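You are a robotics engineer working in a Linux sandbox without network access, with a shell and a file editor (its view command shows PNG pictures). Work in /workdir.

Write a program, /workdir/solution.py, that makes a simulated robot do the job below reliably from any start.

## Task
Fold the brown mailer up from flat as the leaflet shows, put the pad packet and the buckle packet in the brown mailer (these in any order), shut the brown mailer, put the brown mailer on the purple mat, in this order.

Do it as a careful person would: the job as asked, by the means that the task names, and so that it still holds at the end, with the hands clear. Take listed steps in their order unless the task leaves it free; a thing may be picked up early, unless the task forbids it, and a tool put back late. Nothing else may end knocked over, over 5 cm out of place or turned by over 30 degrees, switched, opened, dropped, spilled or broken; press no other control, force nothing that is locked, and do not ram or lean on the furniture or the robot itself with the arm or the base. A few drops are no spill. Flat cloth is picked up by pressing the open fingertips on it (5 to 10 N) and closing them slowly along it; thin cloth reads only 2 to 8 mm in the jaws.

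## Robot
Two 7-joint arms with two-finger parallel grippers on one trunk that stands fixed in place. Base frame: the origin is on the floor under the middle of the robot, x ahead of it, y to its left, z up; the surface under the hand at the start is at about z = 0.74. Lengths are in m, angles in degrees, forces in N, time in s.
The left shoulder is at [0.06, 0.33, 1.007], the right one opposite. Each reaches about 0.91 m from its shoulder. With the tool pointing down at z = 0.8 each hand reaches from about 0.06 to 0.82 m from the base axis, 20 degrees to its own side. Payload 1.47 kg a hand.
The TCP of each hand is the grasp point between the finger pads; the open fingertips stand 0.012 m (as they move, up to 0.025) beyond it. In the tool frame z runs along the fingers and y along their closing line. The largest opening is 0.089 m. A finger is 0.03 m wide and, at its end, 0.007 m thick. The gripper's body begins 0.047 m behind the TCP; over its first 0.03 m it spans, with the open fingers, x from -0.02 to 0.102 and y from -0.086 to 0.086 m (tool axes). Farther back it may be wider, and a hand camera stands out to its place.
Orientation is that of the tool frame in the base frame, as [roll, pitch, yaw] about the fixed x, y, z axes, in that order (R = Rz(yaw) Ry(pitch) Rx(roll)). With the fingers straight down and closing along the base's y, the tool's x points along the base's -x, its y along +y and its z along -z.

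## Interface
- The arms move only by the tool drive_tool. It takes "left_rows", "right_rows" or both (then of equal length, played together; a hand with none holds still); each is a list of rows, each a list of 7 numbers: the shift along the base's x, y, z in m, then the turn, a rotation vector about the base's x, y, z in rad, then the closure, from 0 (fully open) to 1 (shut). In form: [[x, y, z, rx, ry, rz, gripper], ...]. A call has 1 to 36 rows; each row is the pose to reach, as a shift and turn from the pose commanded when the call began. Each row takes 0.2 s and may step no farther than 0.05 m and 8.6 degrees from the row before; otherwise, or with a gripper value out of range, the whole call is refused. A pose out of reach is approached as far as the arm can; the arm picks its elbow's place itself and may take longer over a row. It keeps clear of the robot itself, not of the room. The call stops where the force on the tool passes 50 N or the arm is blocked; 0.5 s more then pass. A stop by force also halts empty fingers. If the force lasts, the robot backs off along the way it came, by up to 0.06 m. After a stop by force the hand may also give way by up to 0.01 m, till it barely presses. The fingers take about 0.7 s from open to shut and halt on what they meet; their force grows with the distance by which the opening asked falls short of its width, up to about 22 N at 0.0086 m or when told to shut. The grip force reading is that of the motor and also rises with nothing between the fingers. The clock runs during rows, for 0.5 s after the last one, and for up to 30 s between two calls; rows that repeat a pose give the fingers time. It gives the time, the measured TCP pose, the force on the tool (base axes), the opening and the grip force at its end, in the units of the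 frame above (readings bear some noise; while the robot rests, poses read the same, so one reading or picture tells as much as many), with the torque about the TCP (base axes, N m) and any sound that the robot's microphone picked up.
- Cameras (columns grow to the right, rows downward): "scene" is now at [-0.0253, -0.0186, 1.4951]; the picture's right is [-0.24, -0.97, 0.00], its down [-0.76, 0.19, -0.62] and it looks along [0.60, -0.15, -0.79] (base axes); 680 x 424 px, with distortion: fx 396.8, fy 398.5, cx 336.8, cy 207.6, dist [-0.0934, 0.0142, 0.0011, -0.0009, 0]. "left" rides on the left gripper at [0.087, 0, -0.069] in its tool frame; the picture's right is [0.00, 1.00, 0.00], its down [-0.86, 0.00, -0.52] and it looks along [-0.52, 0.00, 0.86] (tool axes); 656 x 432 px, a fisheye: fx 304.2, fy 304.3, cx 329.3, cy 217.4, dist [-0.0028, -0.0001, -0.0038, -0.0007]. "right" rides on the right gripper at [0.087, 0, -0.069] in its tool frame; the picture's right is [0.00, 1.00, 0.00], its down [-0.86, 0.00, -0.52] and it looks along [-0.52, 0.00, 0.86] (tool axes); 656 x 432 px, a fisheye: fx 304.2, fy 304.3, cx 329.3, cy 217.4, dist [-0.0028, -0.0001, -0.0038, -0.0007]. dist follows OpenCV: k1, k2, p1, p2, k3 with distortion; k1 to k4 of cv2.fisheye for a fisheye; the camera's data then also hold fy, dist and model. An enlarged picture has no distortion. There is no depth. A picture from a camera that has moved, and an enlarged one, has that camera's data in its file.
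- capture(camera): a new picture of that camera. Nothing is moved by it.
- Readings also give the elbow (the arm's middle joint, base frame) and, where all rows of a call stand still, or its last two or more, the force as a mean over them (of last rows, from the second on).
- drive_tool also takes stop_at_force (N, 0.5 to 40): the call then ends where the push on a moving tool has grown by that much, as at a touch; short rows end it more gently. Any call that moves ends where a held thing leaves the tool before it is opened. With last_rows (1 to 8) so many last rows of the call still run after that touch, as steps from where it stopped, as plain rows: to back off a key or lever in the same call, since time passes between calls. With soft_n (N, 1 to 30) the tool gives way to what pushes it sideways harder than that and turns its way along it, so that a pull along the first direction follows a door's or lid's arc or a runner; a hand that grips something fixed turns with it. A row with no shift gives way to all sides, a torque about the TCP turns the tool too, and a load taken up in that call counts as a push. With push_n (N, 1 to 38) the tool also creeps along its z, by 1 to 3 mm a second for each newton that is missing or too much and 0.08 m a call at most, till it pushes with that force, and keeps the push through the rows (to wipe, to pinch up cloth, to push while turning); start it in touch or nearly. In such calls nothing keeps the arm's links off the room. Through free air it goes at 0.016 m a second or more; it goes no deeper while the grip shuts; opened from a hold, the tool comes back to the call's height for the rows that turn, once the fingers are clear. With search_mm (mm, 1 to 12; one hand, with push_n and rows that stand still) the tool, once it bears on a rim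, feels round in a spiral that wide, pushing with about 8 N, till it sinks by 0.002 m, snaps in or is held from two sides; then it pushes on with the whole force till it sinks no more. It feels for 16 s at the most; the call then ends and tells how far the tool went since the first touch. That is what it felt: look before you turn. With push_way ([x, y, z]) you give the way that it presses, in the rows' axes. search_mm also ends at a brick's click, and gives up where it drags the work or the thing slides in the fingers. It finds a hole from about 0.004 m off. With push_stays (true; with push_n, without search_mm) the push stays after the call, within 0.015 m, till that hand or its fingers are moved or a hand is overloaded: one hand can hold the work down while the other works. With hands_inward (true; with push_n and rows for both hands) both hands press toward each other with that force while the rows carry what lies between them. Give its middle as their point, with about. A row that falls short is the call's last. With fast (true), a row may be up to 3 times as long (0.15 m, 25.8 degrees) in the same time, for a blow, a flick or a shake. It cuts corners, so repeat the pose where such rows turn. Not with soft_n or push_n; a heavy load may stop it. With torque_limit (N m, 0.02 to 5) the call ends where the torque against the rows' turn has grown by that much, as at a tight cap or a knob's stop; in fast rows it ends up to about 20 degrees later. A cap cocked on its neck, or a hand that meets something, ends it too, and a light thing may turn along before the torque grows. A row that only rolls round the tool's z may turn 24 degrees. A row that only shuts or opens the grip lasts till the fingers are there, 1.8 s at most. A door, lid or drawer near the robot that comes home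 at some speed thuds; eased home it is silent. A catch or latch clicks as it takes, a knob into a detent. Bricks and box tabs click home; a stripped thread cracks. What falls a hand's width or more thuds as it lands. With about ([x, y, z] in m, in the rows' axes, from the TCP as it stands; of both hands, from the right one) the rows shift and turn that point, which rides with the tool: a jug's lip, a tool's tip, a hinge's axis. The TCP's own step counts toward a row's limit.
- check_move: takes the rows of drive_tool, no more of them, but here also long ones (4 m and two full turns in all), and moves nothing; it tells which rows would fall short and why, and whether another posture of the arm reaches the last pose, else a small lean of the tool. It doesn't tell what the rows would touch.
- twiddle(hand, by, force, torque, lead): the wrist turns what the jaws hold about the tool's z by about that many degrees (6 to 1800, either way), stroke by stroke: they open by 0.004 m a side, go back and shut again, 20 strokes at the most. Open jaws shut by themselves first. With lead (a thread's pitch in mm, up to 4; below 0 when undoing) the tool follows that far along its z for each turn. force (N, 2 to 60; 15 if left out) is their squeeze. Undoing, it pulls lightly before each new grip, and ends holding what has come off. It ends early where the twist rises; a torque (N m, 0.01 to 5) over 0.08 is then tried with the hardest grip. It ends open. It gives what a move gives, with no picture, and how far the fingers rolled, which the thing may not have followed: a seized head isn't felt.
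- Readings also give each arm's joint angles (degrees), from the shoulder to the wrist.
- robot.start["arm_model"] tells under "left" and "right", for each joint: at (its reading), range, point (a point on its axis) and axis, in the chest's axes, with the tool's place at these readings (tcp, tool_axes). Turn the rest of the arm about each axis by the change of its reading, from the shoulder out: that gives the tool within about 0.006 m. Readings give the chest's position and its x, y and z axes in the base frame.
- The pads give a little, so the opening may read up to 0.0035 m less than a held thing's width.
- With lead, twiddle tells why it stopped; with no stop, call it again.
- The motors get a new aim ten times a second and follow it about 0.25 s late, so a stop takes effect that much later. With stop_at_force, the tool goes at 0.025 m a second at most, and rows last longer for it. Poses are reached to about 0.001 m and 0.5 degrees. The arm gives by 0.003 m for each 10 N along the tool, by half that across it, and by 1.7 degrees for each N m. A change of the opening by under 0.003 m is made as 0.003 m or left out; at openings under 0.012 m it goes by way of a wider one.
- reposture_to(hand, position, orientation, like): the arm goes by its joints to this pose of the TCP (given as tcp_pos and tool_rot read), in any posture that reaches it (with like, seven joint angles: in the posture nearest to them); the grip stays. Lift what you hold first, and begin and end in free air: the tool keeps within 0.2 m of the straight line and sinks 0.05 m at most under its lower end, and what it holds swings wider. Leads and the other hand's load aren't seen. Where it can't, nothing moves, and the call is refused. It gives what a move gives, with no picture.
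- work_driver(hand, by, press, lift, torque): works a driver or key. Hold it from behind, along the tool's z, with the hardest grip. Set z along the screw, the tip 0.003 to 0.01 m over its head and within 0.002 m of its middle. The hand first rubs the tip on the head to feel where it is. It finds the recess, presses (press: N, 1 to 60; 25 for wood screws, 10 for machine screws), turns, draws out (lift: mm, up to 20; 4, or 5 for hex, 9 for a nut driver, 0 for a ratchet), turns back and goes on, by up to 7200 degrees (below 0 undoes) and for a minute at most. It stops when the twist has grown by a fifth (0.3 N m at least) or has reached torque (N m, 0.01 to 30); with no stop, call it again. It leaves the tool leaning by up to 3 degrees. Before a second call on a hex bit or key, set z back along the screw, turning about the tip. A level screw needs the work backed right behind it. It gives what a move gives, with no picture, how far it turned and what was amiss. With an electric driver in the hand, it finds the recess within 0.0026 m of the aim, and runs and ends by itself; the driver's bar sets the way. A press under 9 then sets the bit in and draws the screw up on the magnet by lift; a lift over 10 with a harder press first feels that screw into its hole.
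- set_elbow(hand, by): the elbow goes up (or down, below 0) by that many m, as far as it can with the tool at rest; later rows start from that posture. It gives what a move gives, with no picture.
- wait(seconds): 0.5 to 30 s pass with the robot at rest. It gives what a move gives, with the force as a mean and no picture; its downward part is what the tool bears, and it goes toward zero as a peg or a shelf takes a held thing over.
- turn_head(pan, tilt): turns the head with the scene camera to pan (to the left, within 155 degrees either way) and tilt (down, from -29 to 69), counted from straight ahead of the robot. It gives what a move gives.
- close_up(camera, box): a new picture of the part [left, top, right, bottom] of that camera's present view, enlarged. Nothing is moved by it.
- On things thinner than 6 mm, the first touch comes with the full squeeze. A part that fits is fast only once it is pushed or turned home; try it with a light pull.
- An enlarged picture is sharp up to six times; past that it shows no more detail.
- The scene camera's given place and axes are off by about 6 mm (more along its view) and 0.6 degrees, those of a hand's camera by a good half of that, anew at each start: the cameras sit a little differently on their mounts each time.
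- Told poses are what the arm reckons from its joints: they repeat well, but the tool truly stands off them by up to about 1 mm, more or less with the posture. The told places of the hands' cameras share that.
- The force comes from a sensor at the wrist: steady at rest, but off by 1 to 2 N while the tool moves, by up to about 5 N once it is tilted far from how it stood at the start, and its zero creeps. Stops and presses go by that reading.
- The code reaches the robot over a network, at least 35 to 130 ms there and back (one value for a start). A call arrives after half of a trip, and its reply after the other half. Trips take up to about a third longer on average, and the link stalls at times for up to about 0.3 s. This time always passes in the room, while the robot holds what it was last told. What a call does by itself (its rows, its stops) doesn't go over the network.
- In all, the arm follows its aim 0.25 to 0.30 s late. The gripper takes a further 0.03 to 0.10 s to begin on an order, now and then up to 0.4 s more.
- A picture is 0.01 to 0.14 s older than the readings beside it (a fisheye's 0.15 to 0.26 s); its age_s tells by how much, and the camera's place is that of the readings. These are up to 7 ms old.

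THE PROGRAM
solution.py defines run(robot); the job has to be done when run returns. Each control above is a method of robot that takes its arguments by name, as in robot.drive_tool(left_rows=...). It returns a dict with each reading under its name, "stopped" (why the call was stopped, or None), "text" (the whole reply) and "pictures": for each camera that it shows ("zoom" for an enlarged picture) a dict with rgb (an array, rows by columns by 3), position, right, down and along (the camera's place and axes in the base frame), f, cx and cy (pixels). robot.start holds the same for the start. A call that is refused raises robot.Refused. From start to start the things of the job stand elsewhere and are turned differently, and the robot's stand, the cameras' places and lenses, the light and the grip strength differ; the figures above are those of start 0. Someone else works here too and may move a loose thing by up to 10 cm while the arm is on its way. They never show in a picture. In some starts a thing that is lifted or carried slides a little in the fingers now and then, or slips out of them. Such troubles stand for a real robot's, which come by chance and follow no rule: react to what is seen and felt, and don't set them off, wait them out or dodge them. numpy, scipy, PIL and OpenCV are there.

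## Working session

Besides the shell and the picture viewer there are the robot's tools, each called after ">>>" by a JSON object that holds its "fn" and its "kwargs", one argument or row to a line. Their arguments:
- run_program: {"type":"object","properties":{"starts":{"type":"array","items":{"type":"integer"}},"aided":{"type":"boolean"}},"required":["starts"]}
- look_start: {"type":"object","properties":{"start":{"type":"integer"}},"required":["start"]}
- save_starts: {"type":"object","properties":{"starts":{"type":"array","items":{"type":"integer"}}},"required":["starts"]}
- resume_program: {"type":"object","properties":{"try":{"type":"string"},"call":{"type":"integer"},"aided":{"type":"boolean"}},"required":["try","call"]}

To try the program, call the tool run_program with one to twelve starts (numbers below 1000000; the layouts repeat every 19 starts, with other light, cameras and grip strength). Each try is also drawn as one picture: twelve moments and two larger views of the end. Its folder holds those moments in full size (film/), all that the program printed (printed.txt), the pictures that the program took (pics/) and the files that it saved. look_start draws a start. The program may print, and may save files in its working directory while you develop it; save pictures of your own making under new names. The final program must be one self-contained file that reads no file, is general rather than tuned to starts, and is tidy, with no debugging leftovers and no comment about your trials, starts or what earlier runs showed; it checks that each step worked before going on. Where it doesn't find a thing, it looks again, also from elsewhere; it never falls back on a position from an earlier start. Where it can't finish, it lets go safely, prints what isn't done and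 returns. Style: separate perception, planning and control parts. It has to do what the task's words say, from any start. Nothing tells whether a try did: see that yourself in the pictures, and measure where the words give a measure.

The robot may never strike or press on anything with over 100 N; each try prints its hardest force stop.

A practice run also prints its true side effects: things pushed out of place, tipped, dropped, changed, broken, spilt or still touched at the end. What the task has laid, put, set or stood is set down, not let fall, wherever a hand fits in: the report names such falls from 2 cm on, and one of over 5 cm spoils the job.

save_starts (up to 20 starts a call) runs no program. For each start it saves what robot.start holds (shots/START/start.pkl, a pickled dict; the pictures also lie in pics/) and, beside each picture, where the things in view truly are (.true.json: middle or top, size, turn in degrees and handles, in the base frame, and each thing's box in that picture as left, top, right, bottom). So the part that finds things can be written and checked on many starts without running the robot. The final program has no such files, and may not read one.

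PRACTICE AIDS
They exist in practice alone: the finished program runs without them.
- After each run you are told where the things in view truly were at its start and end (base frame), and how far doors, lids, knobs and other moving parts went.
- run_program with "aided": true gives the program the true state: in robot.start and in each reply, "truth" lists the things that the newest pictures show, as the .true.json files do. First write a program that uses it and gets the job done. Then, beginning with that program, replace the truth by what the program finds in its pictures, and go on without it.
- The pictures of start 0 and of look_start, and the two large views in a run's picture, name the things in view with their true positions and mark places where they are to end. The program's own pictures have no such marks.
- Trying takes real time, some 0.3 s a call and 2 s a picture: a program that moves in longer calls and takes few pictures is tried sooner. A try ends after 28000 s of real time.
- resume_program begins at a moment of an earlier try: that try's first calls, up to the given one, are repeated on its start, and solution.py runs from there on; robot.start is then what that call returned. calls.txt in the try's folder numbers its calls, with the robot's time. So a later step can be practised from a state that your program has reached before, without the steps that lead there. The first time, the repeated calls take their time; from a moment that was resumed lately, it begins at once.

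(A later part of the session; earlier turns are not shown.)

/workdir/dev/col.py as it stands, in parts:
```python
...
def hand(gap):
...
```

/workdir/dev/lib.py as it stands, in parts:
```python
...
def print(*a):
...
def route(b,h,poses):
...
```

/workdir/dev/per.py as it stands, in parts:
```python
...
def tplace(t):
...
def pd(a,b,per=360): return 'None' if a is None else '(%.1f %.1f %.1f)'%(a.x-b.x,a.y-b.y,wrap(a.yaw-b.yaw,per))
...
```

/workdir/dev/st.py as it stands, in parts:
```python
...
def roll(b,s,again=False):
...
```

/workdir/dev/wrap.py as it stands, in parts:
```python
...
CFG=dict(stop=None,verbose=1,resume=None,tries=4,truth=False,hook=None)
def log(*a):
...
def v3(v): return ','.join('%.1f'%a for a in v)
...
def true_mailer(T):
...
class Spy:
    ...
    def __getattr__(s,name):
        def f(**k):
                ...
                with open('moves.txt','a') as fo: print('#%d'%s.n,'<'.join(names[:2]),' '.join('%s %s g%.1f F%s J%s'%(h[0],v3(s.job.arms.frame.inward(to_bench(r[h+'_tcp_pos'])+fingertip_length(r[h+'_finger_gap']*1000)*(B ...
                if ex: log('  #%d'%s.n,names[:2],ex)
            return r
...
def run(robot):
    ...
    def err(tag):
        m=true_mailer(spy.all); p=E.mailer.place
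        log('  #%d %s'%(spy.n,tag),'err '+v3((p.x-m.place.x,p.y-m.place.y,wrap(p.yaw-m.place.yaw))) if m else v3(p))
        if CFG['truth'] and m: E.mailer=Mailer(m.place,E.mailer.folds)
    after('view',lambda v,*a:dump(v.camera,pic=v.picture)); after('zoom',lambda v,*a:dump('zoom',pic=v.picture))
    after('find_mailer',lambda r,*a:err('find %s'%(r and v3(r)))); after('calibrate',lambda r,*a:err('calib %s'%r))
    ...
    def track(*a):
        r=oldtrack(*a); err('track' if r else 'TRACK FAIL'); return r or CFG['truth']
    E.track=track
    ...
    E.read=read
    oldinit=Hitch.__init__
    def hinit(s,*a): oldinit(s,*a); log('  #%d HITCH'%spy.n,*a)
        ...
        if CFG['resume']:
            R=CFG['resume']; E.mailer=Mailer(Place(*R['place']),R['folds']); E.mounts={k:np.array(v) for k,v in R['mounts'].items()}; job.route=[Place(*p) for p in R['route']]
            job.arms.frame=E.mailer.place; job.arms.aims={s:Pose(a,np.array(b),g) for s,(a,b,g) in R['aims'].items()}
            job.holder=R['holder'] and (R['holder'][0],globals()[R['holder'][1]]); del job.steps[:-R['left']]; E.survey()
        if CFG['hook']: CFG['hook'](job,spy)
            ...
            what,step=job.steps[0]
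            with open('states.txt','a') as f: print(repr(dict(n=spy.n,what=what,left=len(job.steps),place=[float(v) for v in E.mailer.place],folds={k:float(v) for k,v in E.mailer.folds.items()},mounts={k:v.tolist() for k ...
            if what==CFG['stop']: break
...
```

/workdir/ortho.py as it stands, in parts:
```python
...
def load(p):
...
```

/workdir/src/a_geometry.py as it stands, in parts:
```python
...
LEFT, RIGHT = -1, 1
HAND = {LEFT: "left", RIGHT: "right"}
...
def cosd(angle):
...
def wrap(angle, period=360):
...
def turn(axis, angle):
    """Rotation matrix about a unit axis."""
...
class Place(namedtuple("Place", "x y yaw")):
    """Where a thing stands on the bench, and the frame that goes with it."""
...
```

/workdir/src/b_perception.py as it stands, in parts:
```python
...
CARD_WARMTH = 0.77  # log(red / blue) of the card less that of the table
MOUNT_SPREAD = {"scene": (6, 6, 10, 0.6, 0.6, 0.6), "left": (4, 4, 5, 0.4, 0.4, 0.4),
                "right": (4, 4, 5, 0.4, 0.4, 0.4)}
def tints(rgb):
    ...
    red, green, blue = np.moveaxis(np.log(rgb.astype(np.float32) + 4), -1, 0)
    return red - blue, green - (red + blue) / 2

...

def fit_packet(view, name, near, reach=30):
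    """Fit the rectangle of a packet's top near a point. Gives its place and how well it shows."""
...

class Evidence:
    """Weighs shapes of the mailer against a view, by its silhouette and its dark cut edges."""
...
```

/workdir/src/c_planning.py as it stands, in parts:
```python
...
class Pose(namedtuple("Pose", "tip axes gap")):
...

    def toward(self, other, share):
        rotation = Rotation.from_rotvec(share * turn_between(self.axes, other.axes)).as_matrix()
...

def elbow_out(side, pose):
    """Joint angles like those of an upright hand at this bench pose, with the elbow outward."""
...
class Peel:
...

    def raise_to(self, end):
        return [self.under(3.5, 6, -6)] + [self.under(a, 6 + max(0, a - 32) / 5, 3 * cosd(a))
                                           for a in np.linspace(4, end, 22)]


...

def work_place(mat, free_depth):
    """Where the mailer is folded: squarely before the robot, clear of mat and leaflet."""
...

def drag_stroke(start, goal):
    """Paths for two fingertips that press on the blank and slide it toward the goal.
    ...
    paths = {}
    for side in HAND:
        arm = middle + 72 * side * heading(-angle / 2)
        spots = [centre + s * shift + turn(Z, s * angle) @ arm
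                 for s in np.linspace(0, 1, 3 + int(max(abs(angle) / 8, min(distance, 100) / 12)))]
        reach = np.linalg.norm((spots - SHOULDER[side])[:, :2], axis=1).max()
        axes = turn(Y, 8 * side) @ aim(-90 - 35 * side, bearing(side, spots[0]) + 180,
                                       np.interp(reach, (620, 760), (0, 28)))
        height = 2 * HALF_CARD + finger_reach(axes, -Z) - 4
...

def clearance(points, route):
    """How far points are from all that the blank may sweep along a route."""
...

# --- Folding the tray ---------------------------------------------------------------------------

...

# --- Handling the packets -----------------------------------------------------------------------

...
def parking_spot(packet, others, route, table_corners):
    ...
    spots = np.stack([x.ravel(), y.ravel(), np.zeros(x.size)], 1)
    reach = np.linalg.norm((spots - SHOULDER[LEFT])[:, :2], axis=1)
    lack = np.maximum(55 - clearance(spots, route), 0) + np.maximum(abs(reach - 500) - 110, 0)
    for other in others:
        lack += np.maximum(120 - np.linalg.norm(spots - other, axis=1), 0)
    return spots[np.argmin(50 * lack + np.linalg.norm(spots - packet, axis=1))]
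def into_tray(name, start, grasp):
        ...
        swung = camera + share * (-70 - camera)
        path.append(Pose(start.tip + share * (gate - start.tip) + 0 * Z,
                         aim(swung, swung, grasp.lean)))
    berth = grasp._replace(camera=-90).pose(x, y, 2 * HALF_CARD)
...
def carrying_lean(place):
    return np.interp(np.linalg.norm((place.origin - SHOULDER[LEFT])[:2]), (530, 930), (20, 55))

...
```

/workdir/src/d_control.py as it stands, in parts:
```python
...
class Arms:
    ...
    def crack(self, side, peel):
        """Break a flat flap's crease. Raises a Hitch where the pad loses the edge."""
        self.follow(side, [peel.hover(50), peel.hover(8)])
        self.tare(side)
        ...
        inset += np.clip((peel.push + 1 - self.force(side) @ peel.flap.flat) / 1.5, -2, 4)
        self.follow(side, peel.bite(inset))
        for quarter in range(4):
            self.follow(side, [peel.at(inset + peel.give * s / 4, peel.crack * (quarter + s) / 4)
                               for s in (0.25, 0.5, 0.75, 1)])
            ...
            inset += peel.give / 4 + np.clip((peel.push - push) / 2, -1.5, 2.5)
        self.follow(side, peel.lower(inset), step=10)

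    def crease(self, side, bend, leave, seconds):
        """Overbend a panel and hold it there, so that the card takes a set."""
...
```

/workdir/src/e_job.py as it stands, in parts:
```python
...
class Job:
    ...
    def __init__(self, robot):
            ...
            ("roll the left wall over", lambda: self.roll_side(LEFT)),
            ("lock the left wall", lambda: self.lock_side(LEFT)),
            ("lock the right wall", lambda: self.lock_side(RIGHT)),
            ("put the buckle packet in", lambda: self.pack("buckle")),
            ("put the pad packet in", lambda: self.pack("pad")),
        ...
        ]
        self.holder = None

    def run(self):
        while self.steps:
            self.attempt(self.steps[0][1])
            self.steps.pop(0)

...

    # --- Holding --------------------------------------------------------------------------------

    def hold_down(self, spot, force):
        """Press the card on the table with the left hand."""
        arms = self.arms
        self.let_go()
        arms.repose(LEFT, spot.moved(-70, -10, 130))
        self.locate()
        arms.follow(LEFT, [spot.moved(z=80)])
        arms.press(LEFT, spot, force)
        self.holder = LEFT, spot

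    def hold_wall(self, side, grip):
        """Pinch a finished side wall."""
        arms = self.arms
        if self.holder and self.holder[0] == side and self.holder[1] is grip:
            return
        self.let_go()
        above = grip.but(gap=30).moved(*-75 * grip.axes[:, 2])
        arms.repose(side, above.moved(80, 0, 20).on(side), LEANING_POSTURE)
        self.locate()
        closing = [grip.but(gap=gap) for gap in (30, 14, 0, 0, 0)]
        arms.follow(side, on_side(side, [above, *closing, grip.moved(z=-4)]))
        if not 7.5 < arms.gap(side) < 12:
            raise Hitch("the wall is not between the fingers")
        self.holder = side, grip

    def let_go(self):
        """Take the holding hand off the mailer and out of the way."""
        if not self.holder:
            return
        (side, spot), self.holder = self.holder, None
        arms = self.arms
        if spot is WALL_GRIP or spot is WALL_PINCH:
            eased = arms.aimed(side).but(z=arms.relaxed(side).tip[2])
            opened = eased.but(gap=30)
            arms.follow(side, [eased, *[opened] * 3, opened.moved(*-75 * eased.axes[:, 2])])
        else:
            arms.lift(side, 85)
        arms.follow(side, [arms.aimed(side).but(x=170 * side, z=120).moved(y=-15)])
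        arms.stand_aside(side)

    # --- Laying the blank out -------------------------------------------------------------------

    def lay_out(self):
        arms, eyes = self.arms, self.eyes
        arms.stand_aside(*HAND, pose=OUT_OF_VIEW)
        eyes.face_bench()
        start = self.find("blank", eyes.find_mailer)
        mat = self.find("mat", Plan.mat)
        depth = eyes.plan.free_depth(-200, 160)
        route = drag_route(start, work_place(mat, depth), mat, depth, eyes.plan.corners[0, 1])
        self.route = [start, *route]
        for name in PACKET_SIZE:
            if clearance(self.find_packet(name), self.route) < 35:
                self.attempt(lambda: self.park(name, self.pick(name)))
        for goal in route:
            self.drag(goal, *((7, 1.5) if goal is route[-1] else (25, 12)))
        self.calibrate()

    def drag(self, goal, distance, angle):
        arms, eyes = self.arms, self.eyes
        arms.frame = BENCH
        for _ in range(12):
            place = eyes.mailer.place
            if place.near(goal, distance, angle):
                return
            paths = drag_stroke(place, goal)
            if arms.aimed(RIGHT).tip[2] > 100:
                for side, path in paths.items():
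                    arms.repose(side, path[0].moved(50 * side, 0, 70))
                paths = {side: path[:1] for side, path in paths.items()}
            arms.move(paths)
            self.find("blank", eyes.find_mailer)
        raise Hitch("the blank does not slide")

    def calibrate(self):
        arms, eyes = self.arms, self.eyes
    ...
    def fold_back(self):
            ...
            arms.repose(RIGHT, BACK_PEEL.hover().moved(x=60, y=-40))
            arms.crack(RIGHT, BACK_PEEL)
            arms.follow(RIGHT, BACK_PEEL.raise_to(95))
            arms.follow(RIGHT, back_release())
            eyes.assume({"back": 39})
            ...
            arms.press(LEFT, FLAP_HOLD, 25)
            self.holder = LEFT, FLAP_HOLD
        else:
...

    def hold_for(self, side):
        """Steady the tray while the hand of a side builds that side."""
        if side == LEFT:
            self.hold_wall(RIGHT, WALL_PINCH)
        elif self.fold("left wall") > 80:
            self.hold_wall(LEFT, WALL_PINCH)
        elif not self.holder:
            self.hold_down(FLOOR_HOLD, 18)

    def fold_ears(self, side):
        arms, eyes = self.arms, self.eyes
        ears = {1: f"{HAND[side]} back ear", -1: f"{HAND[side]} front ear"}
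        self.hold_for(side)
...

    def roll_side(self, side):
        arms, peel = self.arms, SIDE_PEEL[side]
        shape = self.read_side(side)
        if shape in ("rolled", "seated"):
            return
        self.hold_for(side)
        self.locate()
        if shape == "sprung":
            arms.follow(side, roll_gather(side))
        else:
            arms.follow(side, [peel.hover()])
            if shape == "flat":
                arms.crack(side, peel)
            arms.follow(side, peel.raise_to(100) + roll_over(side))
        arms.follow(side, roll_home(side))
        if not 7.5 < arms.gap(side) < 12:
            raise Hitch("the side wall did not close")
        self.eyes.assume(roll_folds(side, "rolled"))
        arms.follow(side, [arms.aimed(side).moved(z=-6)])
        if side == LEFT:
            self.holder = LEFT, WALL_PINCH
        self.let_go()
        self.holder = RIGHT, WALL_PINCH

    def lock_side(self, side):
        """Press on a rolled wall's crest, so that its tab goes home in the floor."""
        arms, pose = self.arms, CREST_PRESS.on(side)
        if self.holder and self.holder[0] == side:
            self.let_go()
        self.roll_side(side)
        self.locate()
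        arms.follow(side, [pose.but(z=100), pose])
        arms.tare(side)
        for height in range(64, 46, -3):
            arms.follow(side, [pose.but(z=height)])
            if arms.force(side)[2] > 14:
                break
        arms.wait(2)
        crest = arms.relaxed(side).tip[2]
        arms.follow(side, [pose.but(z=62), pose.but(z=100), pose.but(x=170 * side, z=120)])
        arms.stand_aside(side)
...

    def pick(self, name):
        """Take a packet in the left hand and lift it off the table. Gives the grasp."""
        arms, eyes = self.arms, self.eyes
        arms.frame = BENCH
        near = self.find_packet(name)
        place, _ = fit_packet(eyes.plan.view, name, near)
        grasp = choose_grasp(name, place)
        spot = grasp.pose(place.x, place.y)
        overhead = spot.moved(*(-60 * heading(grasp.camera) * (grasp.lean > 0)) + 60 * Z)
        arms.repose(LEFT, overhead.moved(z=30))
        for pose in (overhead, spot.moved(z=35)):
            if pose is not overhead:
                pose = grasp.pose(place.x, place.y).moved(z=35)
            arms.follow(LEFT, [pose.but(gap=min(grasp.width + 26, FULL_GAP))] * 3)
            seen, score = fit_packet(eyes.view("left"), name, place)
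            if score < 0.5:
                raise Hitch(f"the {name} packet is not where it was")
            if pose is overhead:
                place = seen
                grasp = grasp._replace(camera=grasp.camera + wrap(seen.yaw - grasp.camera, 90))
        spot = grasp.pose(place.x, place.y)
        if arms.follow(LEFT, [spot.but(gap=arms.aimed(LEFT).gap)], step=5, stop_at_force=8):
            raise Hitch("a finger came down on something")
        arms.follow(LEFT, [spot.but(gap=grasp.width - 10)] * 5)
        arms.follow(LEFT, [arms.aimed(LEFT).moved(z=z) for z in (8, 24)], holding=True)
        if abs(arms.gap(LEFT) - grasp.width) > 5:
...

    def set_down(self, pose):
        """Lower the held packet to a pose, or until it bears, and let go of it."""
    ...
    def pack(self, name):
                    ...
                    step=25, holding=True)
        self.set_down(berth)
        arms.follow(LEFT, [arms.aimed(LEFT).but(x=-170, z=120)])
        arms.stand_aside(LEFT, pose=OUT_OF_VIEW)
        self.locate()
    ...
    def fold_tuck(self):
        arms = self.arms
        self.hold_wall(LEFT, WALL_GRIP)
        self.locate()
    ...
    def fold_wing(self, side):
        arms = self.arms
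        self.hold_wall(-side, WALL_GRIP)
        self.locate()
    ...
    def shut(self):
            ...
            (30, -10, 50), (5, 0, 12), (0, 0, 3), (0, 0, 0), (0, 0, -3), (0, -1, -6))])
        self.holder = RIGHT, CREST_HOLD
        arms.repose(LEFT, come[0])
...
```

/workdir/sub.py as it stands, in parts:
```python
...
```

View /workdir/pics/t.png

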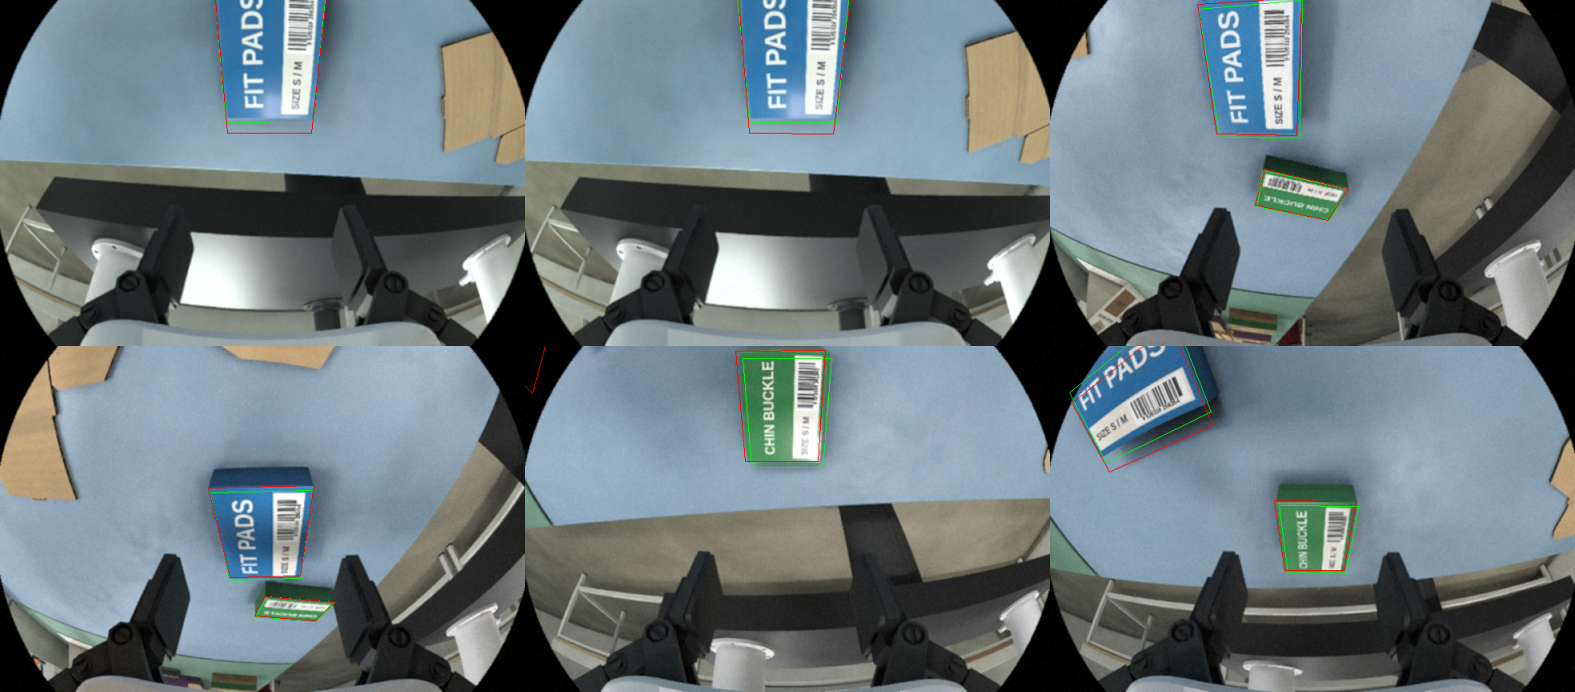

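```bash
cd /workdir
python3 - <<'E'
from sub import *
between('C','def drag_stroke(','def clearance(','''def notch_pose(side, place, diagonal, play):
    """Shut fingers on the table, in the notch between an ear and a side flap."""
    x_way = side * np.sign(cosd(place.yaw + diagonal * NOTCH_ANGLE))
    signs = np.array([x_way, x_way * diagonal, 0])
    corner = place.outward(signs * NOTCH)
    lean = np.interp(reach_to(side, corner), (630, 760), (0, 28))
    axes = aim(-90 - 35 * side, bearing(side, corner) + 180, lean)
    tip = corner + (finger_reach(axes, -Z) - 0.5) * Z
    for way in (place.axes * signs).T[:2]:
        tip += way * (finger_reach(axes, -way) + play)
    return Pose(tip, axes)


def drag_stroke(start, pivot, goal):
    """Paths for two fingers that cage the blank by opposite notches and slide it to the goal.

    A large turn is made about the pivot, and only as far as the arms get without crossing.
    """
    wanted = wrap(goal.yaw - start.yaw)

    def rate(diagonal):
        first = wrap(start.yaw + diagonal * NOTCH_ANGLE, 180)
        last = np.clip(first + wanted, -72, 72)
        return abs(first) > 72, abs(first + wanted - last), max(abs(first), abs(last))

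    diagonal = min((1, -1), key=rate)
    left_over = rate(diagonal)[1]
    centre = start.outward(BLANK_CENTRE)
    yaw = start.yaw + wanted - np.sign(wanted) * left_over
    stops = [(*centre, start.yaw)]
    if abs(wanted) > SMALL_TURN:
        stops += [(*pivot, start.yaw), (*pivot, yaw)]
    if not left_over:
        stops += [(*goal.outward(BLANK_CENTRE), yaw)]
    places = [start]
    for a, b in zip(stops, stops[1:]):
        count = 2 + int(np.abs(np.subtract(b, a) / (14, 14, 1, 5)).max())
        places += [Place(*(stop[:3] - turn(Z, stop[3]) @ BLANK_CENTRE)[:2], stop[3])
                   for stop in np.linspace(a, b, count)]
    paths = {}
    for side in HAND:
        come, leave = ([notch_pose(side, place, diagonal, 24).moved(z=z) for z in (40, 8, 0)]
                       + [notch_pose(side, place, diagonal, play) for play in (16, 8, 2)]
                       for place in (start, places[-1]))
        paths[side] = come + [notch_pose(side, p, diagonal, 2) for p in places] + leave[::-1]
    return paths


''')
between('C','def work_place(','def notch_pose(','''NOTCH, NOTCH_ANGLE = np.array([132, 53, 0]), 24
SMALL_TURN = 15


def work_place(mat, free_depth):
    """Where the mailer is folded: squarely before the robot, clear of mat and leaflet."""
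    return Place(min(0, mat.x - MAT_SIZE[0] / 2 - 235), min(475, free_depth - 282), 0)


def turning_point(goal, free_depth, table_front):
    """Where the blank has room to turn about its centre."""
    y = min(max(goal.y + BLANK_CENTRE[1], table_front + 170), free_depth - BLANK_RADIUS - 20)
    return np.array([goal.x - 10, y, 0])


''')
between('C','def clearance(','# --- Folding the tray','''def drag_route(start, pivot, goal):
    """The points that the blank's centre passes."""
    stops = [start.outward(BLANK_CENTRE), goal.outward(BLANK_CENTRE)]
    if abs(wrap(goal.yaw - start.yaw)) > SMALL_TURN:
        stops.insert(1, pivot)
    return np.concatenate([np.linspace(a, b, 12) for a, b in zip(stops, stops[1:])])


def clearance(points, route):
    """How far points are from all that the blank may sweep along a route."""
    return np.linalg.norm(points[..., None, :2] - route[:, :2], axis=-1).min(-1) - BLANK_RADIUS


''')
sub('C','''def elbow_out(''','''def reach_to(side, points):
    return np.linalg.norm((points - SHOULDER[side])[..., :2], axis=-1)


def elbow_out(''')
sub('C','''    reach = np.linalg.norm((spots - SHOULDER[LEFT])[:, :2], axis=1)
    lack = np.maximum(55 - clearance(spots, route), 0) + np.maximum(abs(reach - 500) - 110, 0)
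''','''    lack = np.maximum(55 - clearance(spots, route), 0)
    lack += np.maximum(abs(reach_to(LEFT, spots) - 500) - 110, 0)
''')
sub('C','np.interp(np.linalg.norm((place.origin - SHOULDER[LEFT])[:2]), (530, 930), (20, 55))','np.interp(reach_to(LEFT, place.origin), (530, 930), (20, 55))')
sub('C','''    def raise_to(self, end):
        return [self.under(3.5, 6, -6)] + [self.under(a, 6 + max(0, a - 32) / 5, 3 * cosd(a))
                                           for a in np.linspace(4, end, 22)]
''','''    def raise_to(self, end, touch):
        """Carry the cracked flap up. `touch` is the inset at which the pad meets its edge."""
        return [self.under(3.5, 6, -6)] + [
            self.under(a, 6 + max(0, a - 32) / 5, (touch + self.push / 2) * cosd(a))
            for a in (4, *np.linspace(4, end, 22))]
''')
sub('D','''        """Break a flat flap's crease. Raises a Hitch where the pad loses the edge."""
''','''        """Break a flat flap's crease. Gives the inset at which the pad meets its edge."""
''')
sub('D','''        self.follow(side, peel.bite(inset))
''','''        self.follow(side, peel.bite(inset))
        touch = inset - self.force(side) @ peel.flap.flat / 1.8
''')
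sub('D','''        self.follow(side, peel.lower(inset), step=10)
''','''        self.follow(side, peel.lower(inset), step=10)
        return touch
''')
between('P','def fit_packet(','class Evidence','''def fit_packet(view, name, near, floor=0, reach=30):
    """Fit the edges of a packet that lies level near a point. Gives its place and their clarity."""
    length, width, height = PACKET_SIZE[name]
    half = reach + length // 2 + height + 4
    u, v = np.meshgrid(*[np.arange(-half, half + 1.0)] * 2)
    patch = np.stack([u, v, np.full_like(u, floor + height)], -1)

    def best_at(yaw):
        frame = Place(near[0], near[1], yaw)
        eye = frame.inward(view.eye)
        image = cv2.GaussianBlur(np.log(view.colours_at(frame.outward(patch)) + 10), (0, 0), 1)
        lines = []
        for axis, apart, run in ((0, width, length), (1, length, width)):
            slope = ndimage.uniform_filter1d(np.gradient(image, axis=axis), 5, axis=1 - axis)
            edge = np.tanh(np.linalg.norm(slope, axis=-1) / 0.12)
            line = ndimage.uniform_filter1d(edge, run - 2, axis=1 - axis)
            for way in (1, -1):
                flank = max(0, (way * eye[1 - axis] - apart / 2) * height / (eye[2] - floor))
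                lines += [np.roll(line, -round(way * (apart / 2 + extra) + 0.1), axis)
                          for extra in (0, flank)]
        score = np.prod(lines, 0).clip(0) ** (1 / len(lines)) * (np.hypot(u, v) <= reach)
        x, y, _ = frame.outward(patch.reshape(-1, 3)[score.argmax()])
        return score.max(), Place(x, y, wrap(yaw, 180))

    rough = max(map(best_at, range(0, 180, 5)))[1]
    score, place = max(best_at(rough.yaw + change) for change in range(-3, 4))
    return place, score


''')
between('J','    def lay_out(self):','    def calibrate(self):','''    def lay_out(self):
        arms, eyes = self.arms, self.eyes
        arms.stand_aside(*HAND, pose=OUT_OF_VIEW)
        eyes.face_bench()
        mat = self.find("mat", Plan.mat)
        start = self.find("blank", eyes.find_mailer)
        depth = eyes.plan.free_depth(-200, 160)
        goal = work_place(mat, depth)
        pivot = turning_point(goal, depth, eyes.plan.corners[0, 1])
        self.route = drag_route(start, pivot, goal)
        for name, centre in eyes.plan.packets().items():
            if clearance(centre, self.route) < 35:
                self.attempt(lambda: self.park(name, self.pick(name)))
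        self.drag(pivot, goal)
        self.calibrate()

    def drag(self, pivot, goal):
        arms, eyes = self.arms, self.eyes
        arms.frame = BENCH
        for _ in range(6):
            if eyes.mailer.place.near(goal, 22, 4):
                return
            paths = drag_stroke(eyes.mailer.place, pivot, goal)
            if arms.aimed(RIGHT).tip[2] > 120:
                for side, path in paths.items():
                    arms.repose(side, path[0].moved(z=60))
            else:
                arms.move(paths)
            self.find("blank", eyes.find_mailer)
        raise Hitch("the blank does not slide")

''')
between('J','    # --- Holding','    # --- Laying the blank','''    # --- Holding --------------------------------------------------------------------------------

    def hold_down(self, spot, force):
        """Press the card on the table with the left hand."""
        arms = self.arms
        if self.holds.get(LEFT) is spot:
            return
        arms.repose(LEFT, spot.moved(-70, -10, 130))
        self.locate()
        arms.follow(LEFT, [spot.moved(z=80)])
        arms.press(LEFT, spot, force)
        self.holds[LEFT] = spot

    def hold_wall(self, side):
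        """Pinch a finished side wall."""
        arms = self.arms
        if self.holds.get(side) is WALL_GRIP:
            return
        self.let_go(*HAND)
        above = WALL_GRIP.but(gap=30).backed(75)
        arms.repose(side, above.moved(80, 0, 20).on(side), LEANING_POSTURE)
        self.locate()
        closing = [WALL_GRIP.but(gap=gap) for gap in (30, 14, 0, 0, 0)]
        arms.follow(side, on_side(side, [above, *closing, WALL_GRIP.moved(z=-4)]))
        self.holds[side] = WALL_GRIP
        if not 7.5 < arms.gap(side) < 12:
            raise Hitch("the wall is not between the fingers")

    def let_go(self, *sides):
        """Take holding hands off the mailer and out of the way."""
        arms = self.arms
        for side in filter(self.holds.get, sides):
            spot = self.holds.pop(side)
            if spot is WALL_GRIP or spot is WALL_PINCH:
                eased = arms.aimed(side).but(z=arms.relaxed(side).tip[2])
                opened = eased.but(gap=30 if spot is WALL_GRIP else 84)
                arms.follow(side, [eased, opened, opened, opened.backed(85)])
            else:
                arms.lift(side, 85)
            arms.follow(side, [arms.aimed(side).but(x=170 * side, z=120).moved(y=-15)])
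            arms.stand_aside(side)

''')
sub('C','''    def toward(self, other, share):''','''    def backed(self, distance):
        """Drawn back along the fingers."""
        return self.moved(*-distance * self.axes[:, 2])

    def toward(self, other, share):''')
s=open(FILES['J']).read()
s=s.replace('''        ]
        self.holder = None''','''        ]
        self.holds = {}''').replace('''        self.holder = None
        for side in HAND:
            if arms.aimed(side).tip[2] < 150:
                eased = arms.relaxed(side).but(gap=min(max(arms.gap(side) + 12, 25), FULL_GAP))
                arms.follow(side, [eased] * 3 + [eased.moved(*-90 * eased.axes[:, 2])])
        arms.stand_aside(*HAND)''','''        for side in HAND:
            if side not in self.holds:
                if arms.aimed(side).tip[2] < 150:
                    eased = arms.relaxed(side).but(gap=np.clip(arms.gap(side) + 12, 25, FULL_GAP))
                    arms.follow(side, [eased] * 3 + [eased.backed(90)])
                arms.stand_aside(side)
        self.let_go(*reversed(self.holds))''')
s=s.replace('self.holder = LEFT, FLAP_HOLD','self.holds[LEFT] = FLAP_HOLD').replace('self.holder = RIGHT, CREST_HOLD','self.holds[RIGHT] = CREST_HOLD')
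s=s.replace('self.hold_wall(LEFT, WALL_GRIP)','self.hold_wall(LEFT)').replace('self.hold_wall(-side, WALL_GRIP)','self.hold_wall(-side)')
s=s.replace('''            ("lock the left wall", lambda: self.lock_side(LEFT)),
            ("lock the right wall", lambda: self.lock_side(RIGHT)),
''','''            ("lock the side walls", self.lock_sides),
''')
s=s.replace('''            arms.crack(RIGHT, BACK_PEEL)
            arms.follow(RIGHT, BACK_PEEL.raise_to(95))
''','''            arms.follow(RIGHT, BACK_PEEL.raise_to(95, arms.crack(RIGHT, BACK_PEEL)))
            if arms.force(RIGHT)[1] < 1:
                raise Hitch("the back wall did not come up")
''')
open(FILES['J'],'w').write(s)
between('J','    def hold_for(self','    def fold_ears(','''    def hold_for(self, side):
        """Steady the tray while the hand of a side builds that side."""
        if -side in self.holds:
            return
        if self.fold(f"{HAND[-side]} crest") > 80:
            self.hold_wall(-side)
        elif side == RIGHT:
            self.hold_down(FLOOR_HOLD, 18)
        else:
            self.roll_side(RIGHT)

''')
between('J','    def roll_side(self','    # --- Handling the packets','''    def roll_side(self, side):
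        """Roll a side wall over its ears and keep it pinched."""
        arms, peel = self.arms, SIDE_PEEL[side]
        if side in self.holds:
            return
        shape = self.read_side(side)
        if shape == "seated":
            return
        self.hold_for(side)
        self.locate()
        if shape == "rolled":
            arms.follow(side, [WALL_PINCH.but(z=z, gap=30).on(side) for z in (110, 24)])
            arms.follow(side, [WALL_PINCH.on(side)] * 4)
        elif shape == "sprung":
            arms.follow(side, roll_gather(side) + roll_home(side))
        else:
            arms.follow(side, [peel.hover()])
            touch = arms.crack(side, peel) if shape == "flat" else 2
            arms.follow(side, peel.raise_to(100, touch) + roll_over(side) + roll_home(side))
        self.holds[side] = WALL_PINCH
        if not 7.5 < arms.gap(side) < 12:
            raise Hitch("the side wall did not close")
        self.eyes.assume(roll_folds(side, "rolled"))
        arms.follow(side, [arms.aimed(side).moved(z=-6)])
        if self.holds[-side] is FLOOR_HOLD:
            self.let_go(-side)

    def lock_sides(self):
        """Slide the pinches down the walls: the pads draw the liners' tabs into the floor."""
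        arms = self.arms
        for side in (RIGHT, LEFT):
            self.roll_side(side)
        sides = [side for side, hold in self.holds.items() if hold is WALL_PINCH]
        for _ in range(6):
            arms.move({side: [arms.aimed(side).moved(z=-3)] for side in sides})
        arms.wait(2)
        self.eyes.assume({"front": 90, "back": 90})
        self.let_go(*HAND)
        if [self.read_side(side) for side in HAND] != ["seated"] * 2:
            raise Hitch("a side wall did not lock")

''')
s=open(FILES['J']).read().replace('self.let_go()','self.let_go(*HAND)'); open(FILES['J'],'w').write(s)
between('J','    def pick(self, name):','    def set_down(','''    def pick(self, name):
        """Take a packet in the left hand and lift it off the table. Gives the grasp."""
        arms, eyes = self.arms, self.eyes
        arms.frame = BENCH
        near = self.find_packet(name)
        place, _ = fit_packet(eyes.zoom(near[None], margin=90), name, near)
        grasp = choose_grasp(name, place)
        gap = min(grasp.width + 26, FULL_GAP)
        arms.repose(LEFT, grasp.pose(place.x, place.y).moved(z=90))
        arms.follow(LEFT, [grasp.pose(place.x, place.y).moved(z=35).but(gap=gap)] * 2)
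        place, clarity = fit_packet(eyes.view("left"), name, place)
        if clarity < CLEAR_EDGES or abs(wrap(place.yaw + grasp.swing - grasp.camera, 180)) > 20:
            raise Hitch(f"the {name} packet is not where it was")
        grasp = grasp._replace(camera=grasp.camera + wrap(place.yaw - grasp.camera, 90))
        spot = grasp.pose(place.x, place.y).but(gap=gap)
        arms.follow(LEFT, [spot.moved(z=22)])
        if arms.follow(LEFT, [spot], step=5, stop_at_force=8):
            raise Hitch("a finger came down on something")
        held = spot.but(gap=grasp.width - 10)
        arms.follow(LEFT, [held] * 4 + [held.moved(z=z) for z in (8, 24)], holding=True)
        if abs(arms.gap(LEFT) - grasp.width) > 5:
            raise Hitch(f"the {name} packet is not in the fingers")
        return grasp

''')
sub('J','if clarity < CLEAR_EDGES or abs(wrap(place.yaw + grasp.swing - grasp.camera, 180)) > 20:','if clarity < CLEAR_EDGES or abs(wrap(place.yaw - rough.yaw, 180)) > 20:')
sub('J','''        place, _ = fit_packet(eyes.zoom(near[None], margin=90), name, near)
        grasp = choose_grasp(name, place)
        gap = min(grasp.width + 26, FULL_GAP)
        arms.repose(LEFT, grasp.pose(place.x, place.y).moved(z=90))
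        arms.follow(LEFT, [grasp.pose(place.x, place.y).moved(z=35).but(gap=gap)] * 2)
        place, clarity = fit_packet(eyes.view("left"), name, place)
''','''        rough, _ = fit_packet(eyes.zoom(near[None], margin=90), name, near)
        grasp = choose_grasp(name, rough)
        gap = min(grasp.width + 26, FULL_GAP)
        arms.repose(LEFT, grasp.pose(rough.x, rough.y).moved(z=90))
        arms.follow(LEFT, [grasp.pose(rough.x, rough.y).moved(z=35).but(gap=gap)] * 2)
        place, clarity = fit_packet(eyes.view("left"), name, rough)
''')
sub('P','''MOUNT_SPREAD = {''','''CLEAR_EDGES = 0.55
MOUNT_SPREAD = {''')
sub('J','''        self.set_down(berth)
        arms.follow(LEFT, [arms.aimed(LEFT).but(x=-170, z=120)])
''','''        self.eyes.view("left")
        self.set_down(berth)
        arms.follow(LEFT, [arms.aimed(LEFT).but(y=22, z=100)] * 2)
        self.eyes.view("left")
        arms.follow(LEFT, [arms.aimed(LEFT).but(-170, -10, 120)])
''')
sub('C',' + 0 * Z,\n                         aim(',', aim(')
sub('W',"        if CFG['truth'] and m: E.mailer=Mailer(m.place,E.mailer.folds)\n","")
sub('W',"m=true_mailer(spy.all); p=E.mailer.place","m=true_mailer(spy.T); p=E.mailer.place")
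sub('W',"return r or CFG['truth']","return r")
sub('W',"job.route=[Place(*p) for p in R['route']]","job.route=E.mailer.place.outward(BLANK_CENTRE)[None]")
sub('W',"job.holder=R['holder'] and (R['holder'][0],globals()[R['holder'][1]]);","job.holds={k:globals()[v] for k,v in R.get('holds',[R['holder']] if R.get('holder') else [])};")
sub('W',"route=[[float(v) for v in p] for p in job.route],","")
sub('W',"holder=job.holder and (job.holder[0],[k for k,v in globals().items() if v is job.holder[1]][0]))","holds=[(sd,[k for k,v in globals().items() if v is h][0]) for sd,h in job.holds.items()])")
sub('W',"    oldinit=Hitch.__init__","""    oldfit=fit_packet
    def fitp(view,name,*a,**k):
        p,c=oldfit(view,name,*a,**k); t=spy.T.get(name+' packet'); t=t and tplace(t)
        log('  #%d packet %s %s %.2f'%(spy.n,name,view.camera,c),'err '+v3((p.x-t.x,p.y-t.y,wrap(p.yaw-t.yaw,180))) if t else v3(p)); return p,c
    globals()['fit_packet']=fitp
    oldinit=Hitch.__init__""")
sub('W',"if ex: log(","if ex and not (names[0]=='lift' and 'left the tool' in ex[0]): log(")
E
cat > /tmp/a.py <<'E'
exec(open('/workdir/dev/per.py').read()); exec(open('/workdir/src/c_planning.py').read())
for f in sorted(glob.glob('/workdir/runs/051_start0/0[0-3]*left.pkl')):
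    d=pickle.load(open(f,'rb')); v=View(d['pic'],'left',np.zeros(6))
    for n in PACKET_SIZE:
        t=tplace(d['T'][n+' packet']); t0=time.time(); p,s=fit_packet(v,n,t); print(f[14:],n,pd(p,t,180),round(s,2),round(time.time()-t0,2))
for st in (Place(86,697,-178),Place(-50,565,-84),Place(76,458,71),Place(156,430,30),Place(129,477,-7)):
    P=drag_stroke(st,np.array([-10,565,0]),Place(0,475,0))
    for s,p in P.items(): print(st,s,len(p),p[5].tip,p[-6].tip,max(reach_to(s,q.tip) for q in p).round())
E
python3 /tmp/a.py; ./mk "truth=True,tries=1" 051_start10 "roll the left"
```

```text
051_start0/010_left.pkl pad (1.8 1.3 0.0) 0.86 0.2
051_start0/010_left.pkl buckle (1.1 1.9 1.0) 0.89 0.17
051_start0/012_left.pkl pad (2.0 0.3 0.0) 0.93 0.22
051_start0/012_left.pkl buckle (-1.0 1.0 4.0) 0.83 0.17
051_start0/024_left.pkl pad (-124.3 6.5 -56.0) 0.0 0.21
051_start0/024_left.pkl buckle (-2.6 4.2 0.0) 0.89 0.16
051_start0/026_left.pkl pad (-0.5 -6.1 -3.0) 0.71 0.18
051_start0/026_left.pkl buckle (-1.7 3.2 0.0) 0.84 0.12
Place(x=86, y=697, yaw=-178) -1 41 [-63.3 763.    4.3] [-103.7  404.3   -0.5] 764.0
Place(x=86, y=697, yaw=-178) 1 41 [236.2 631.6  -0.5] [  0.7 716.7   3.3] 748.0
Place(x=-50, y=565, yaw=-84) -1 38 [-132.7  707.4    1.1] [-147.5  404.3   -0.5] 689.0
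Place(x=-50, y=565, yaw=-84) 1 38 [ 34.6 423.8  -0.5] [147.5 545.7  -0.5] 567.0
Place(x=76, y=458, yaw=71) -1 42 [-38.9 341.4  -0.5] [-147.5  545.7   -0.5] 560.0
Place(x=76, y=458, yaw=71) 1 42 [186.2 578.8  -0.5] [147.5 404.3  -0.5] 641.0
Place(x=156, y=430, yaw=30) -1 38 [ -1.6 420.4  -0.5] [-147.5  545.7   -0.5] 560.0
Place(x=156, y=430, yaw=30) 1 38 [319.4 447.2  -0.5] [147.5 404.3  -0.5] 510.0
Place(x=129, y=477, yaw=-7) -1 24 [-26.9 425.5  -0.5] [-147.5  404.3   -0.5] 475.0
Place(x=129, y=477, yaw=-7) 1 24 [282.9 529.7  -0.5] [147.5 545.7  -0.5] 532.0
resume at call 166
```

```bash
cd /workdir; ./mk "truth=True,tries=2"
```

```text
(no output)
```

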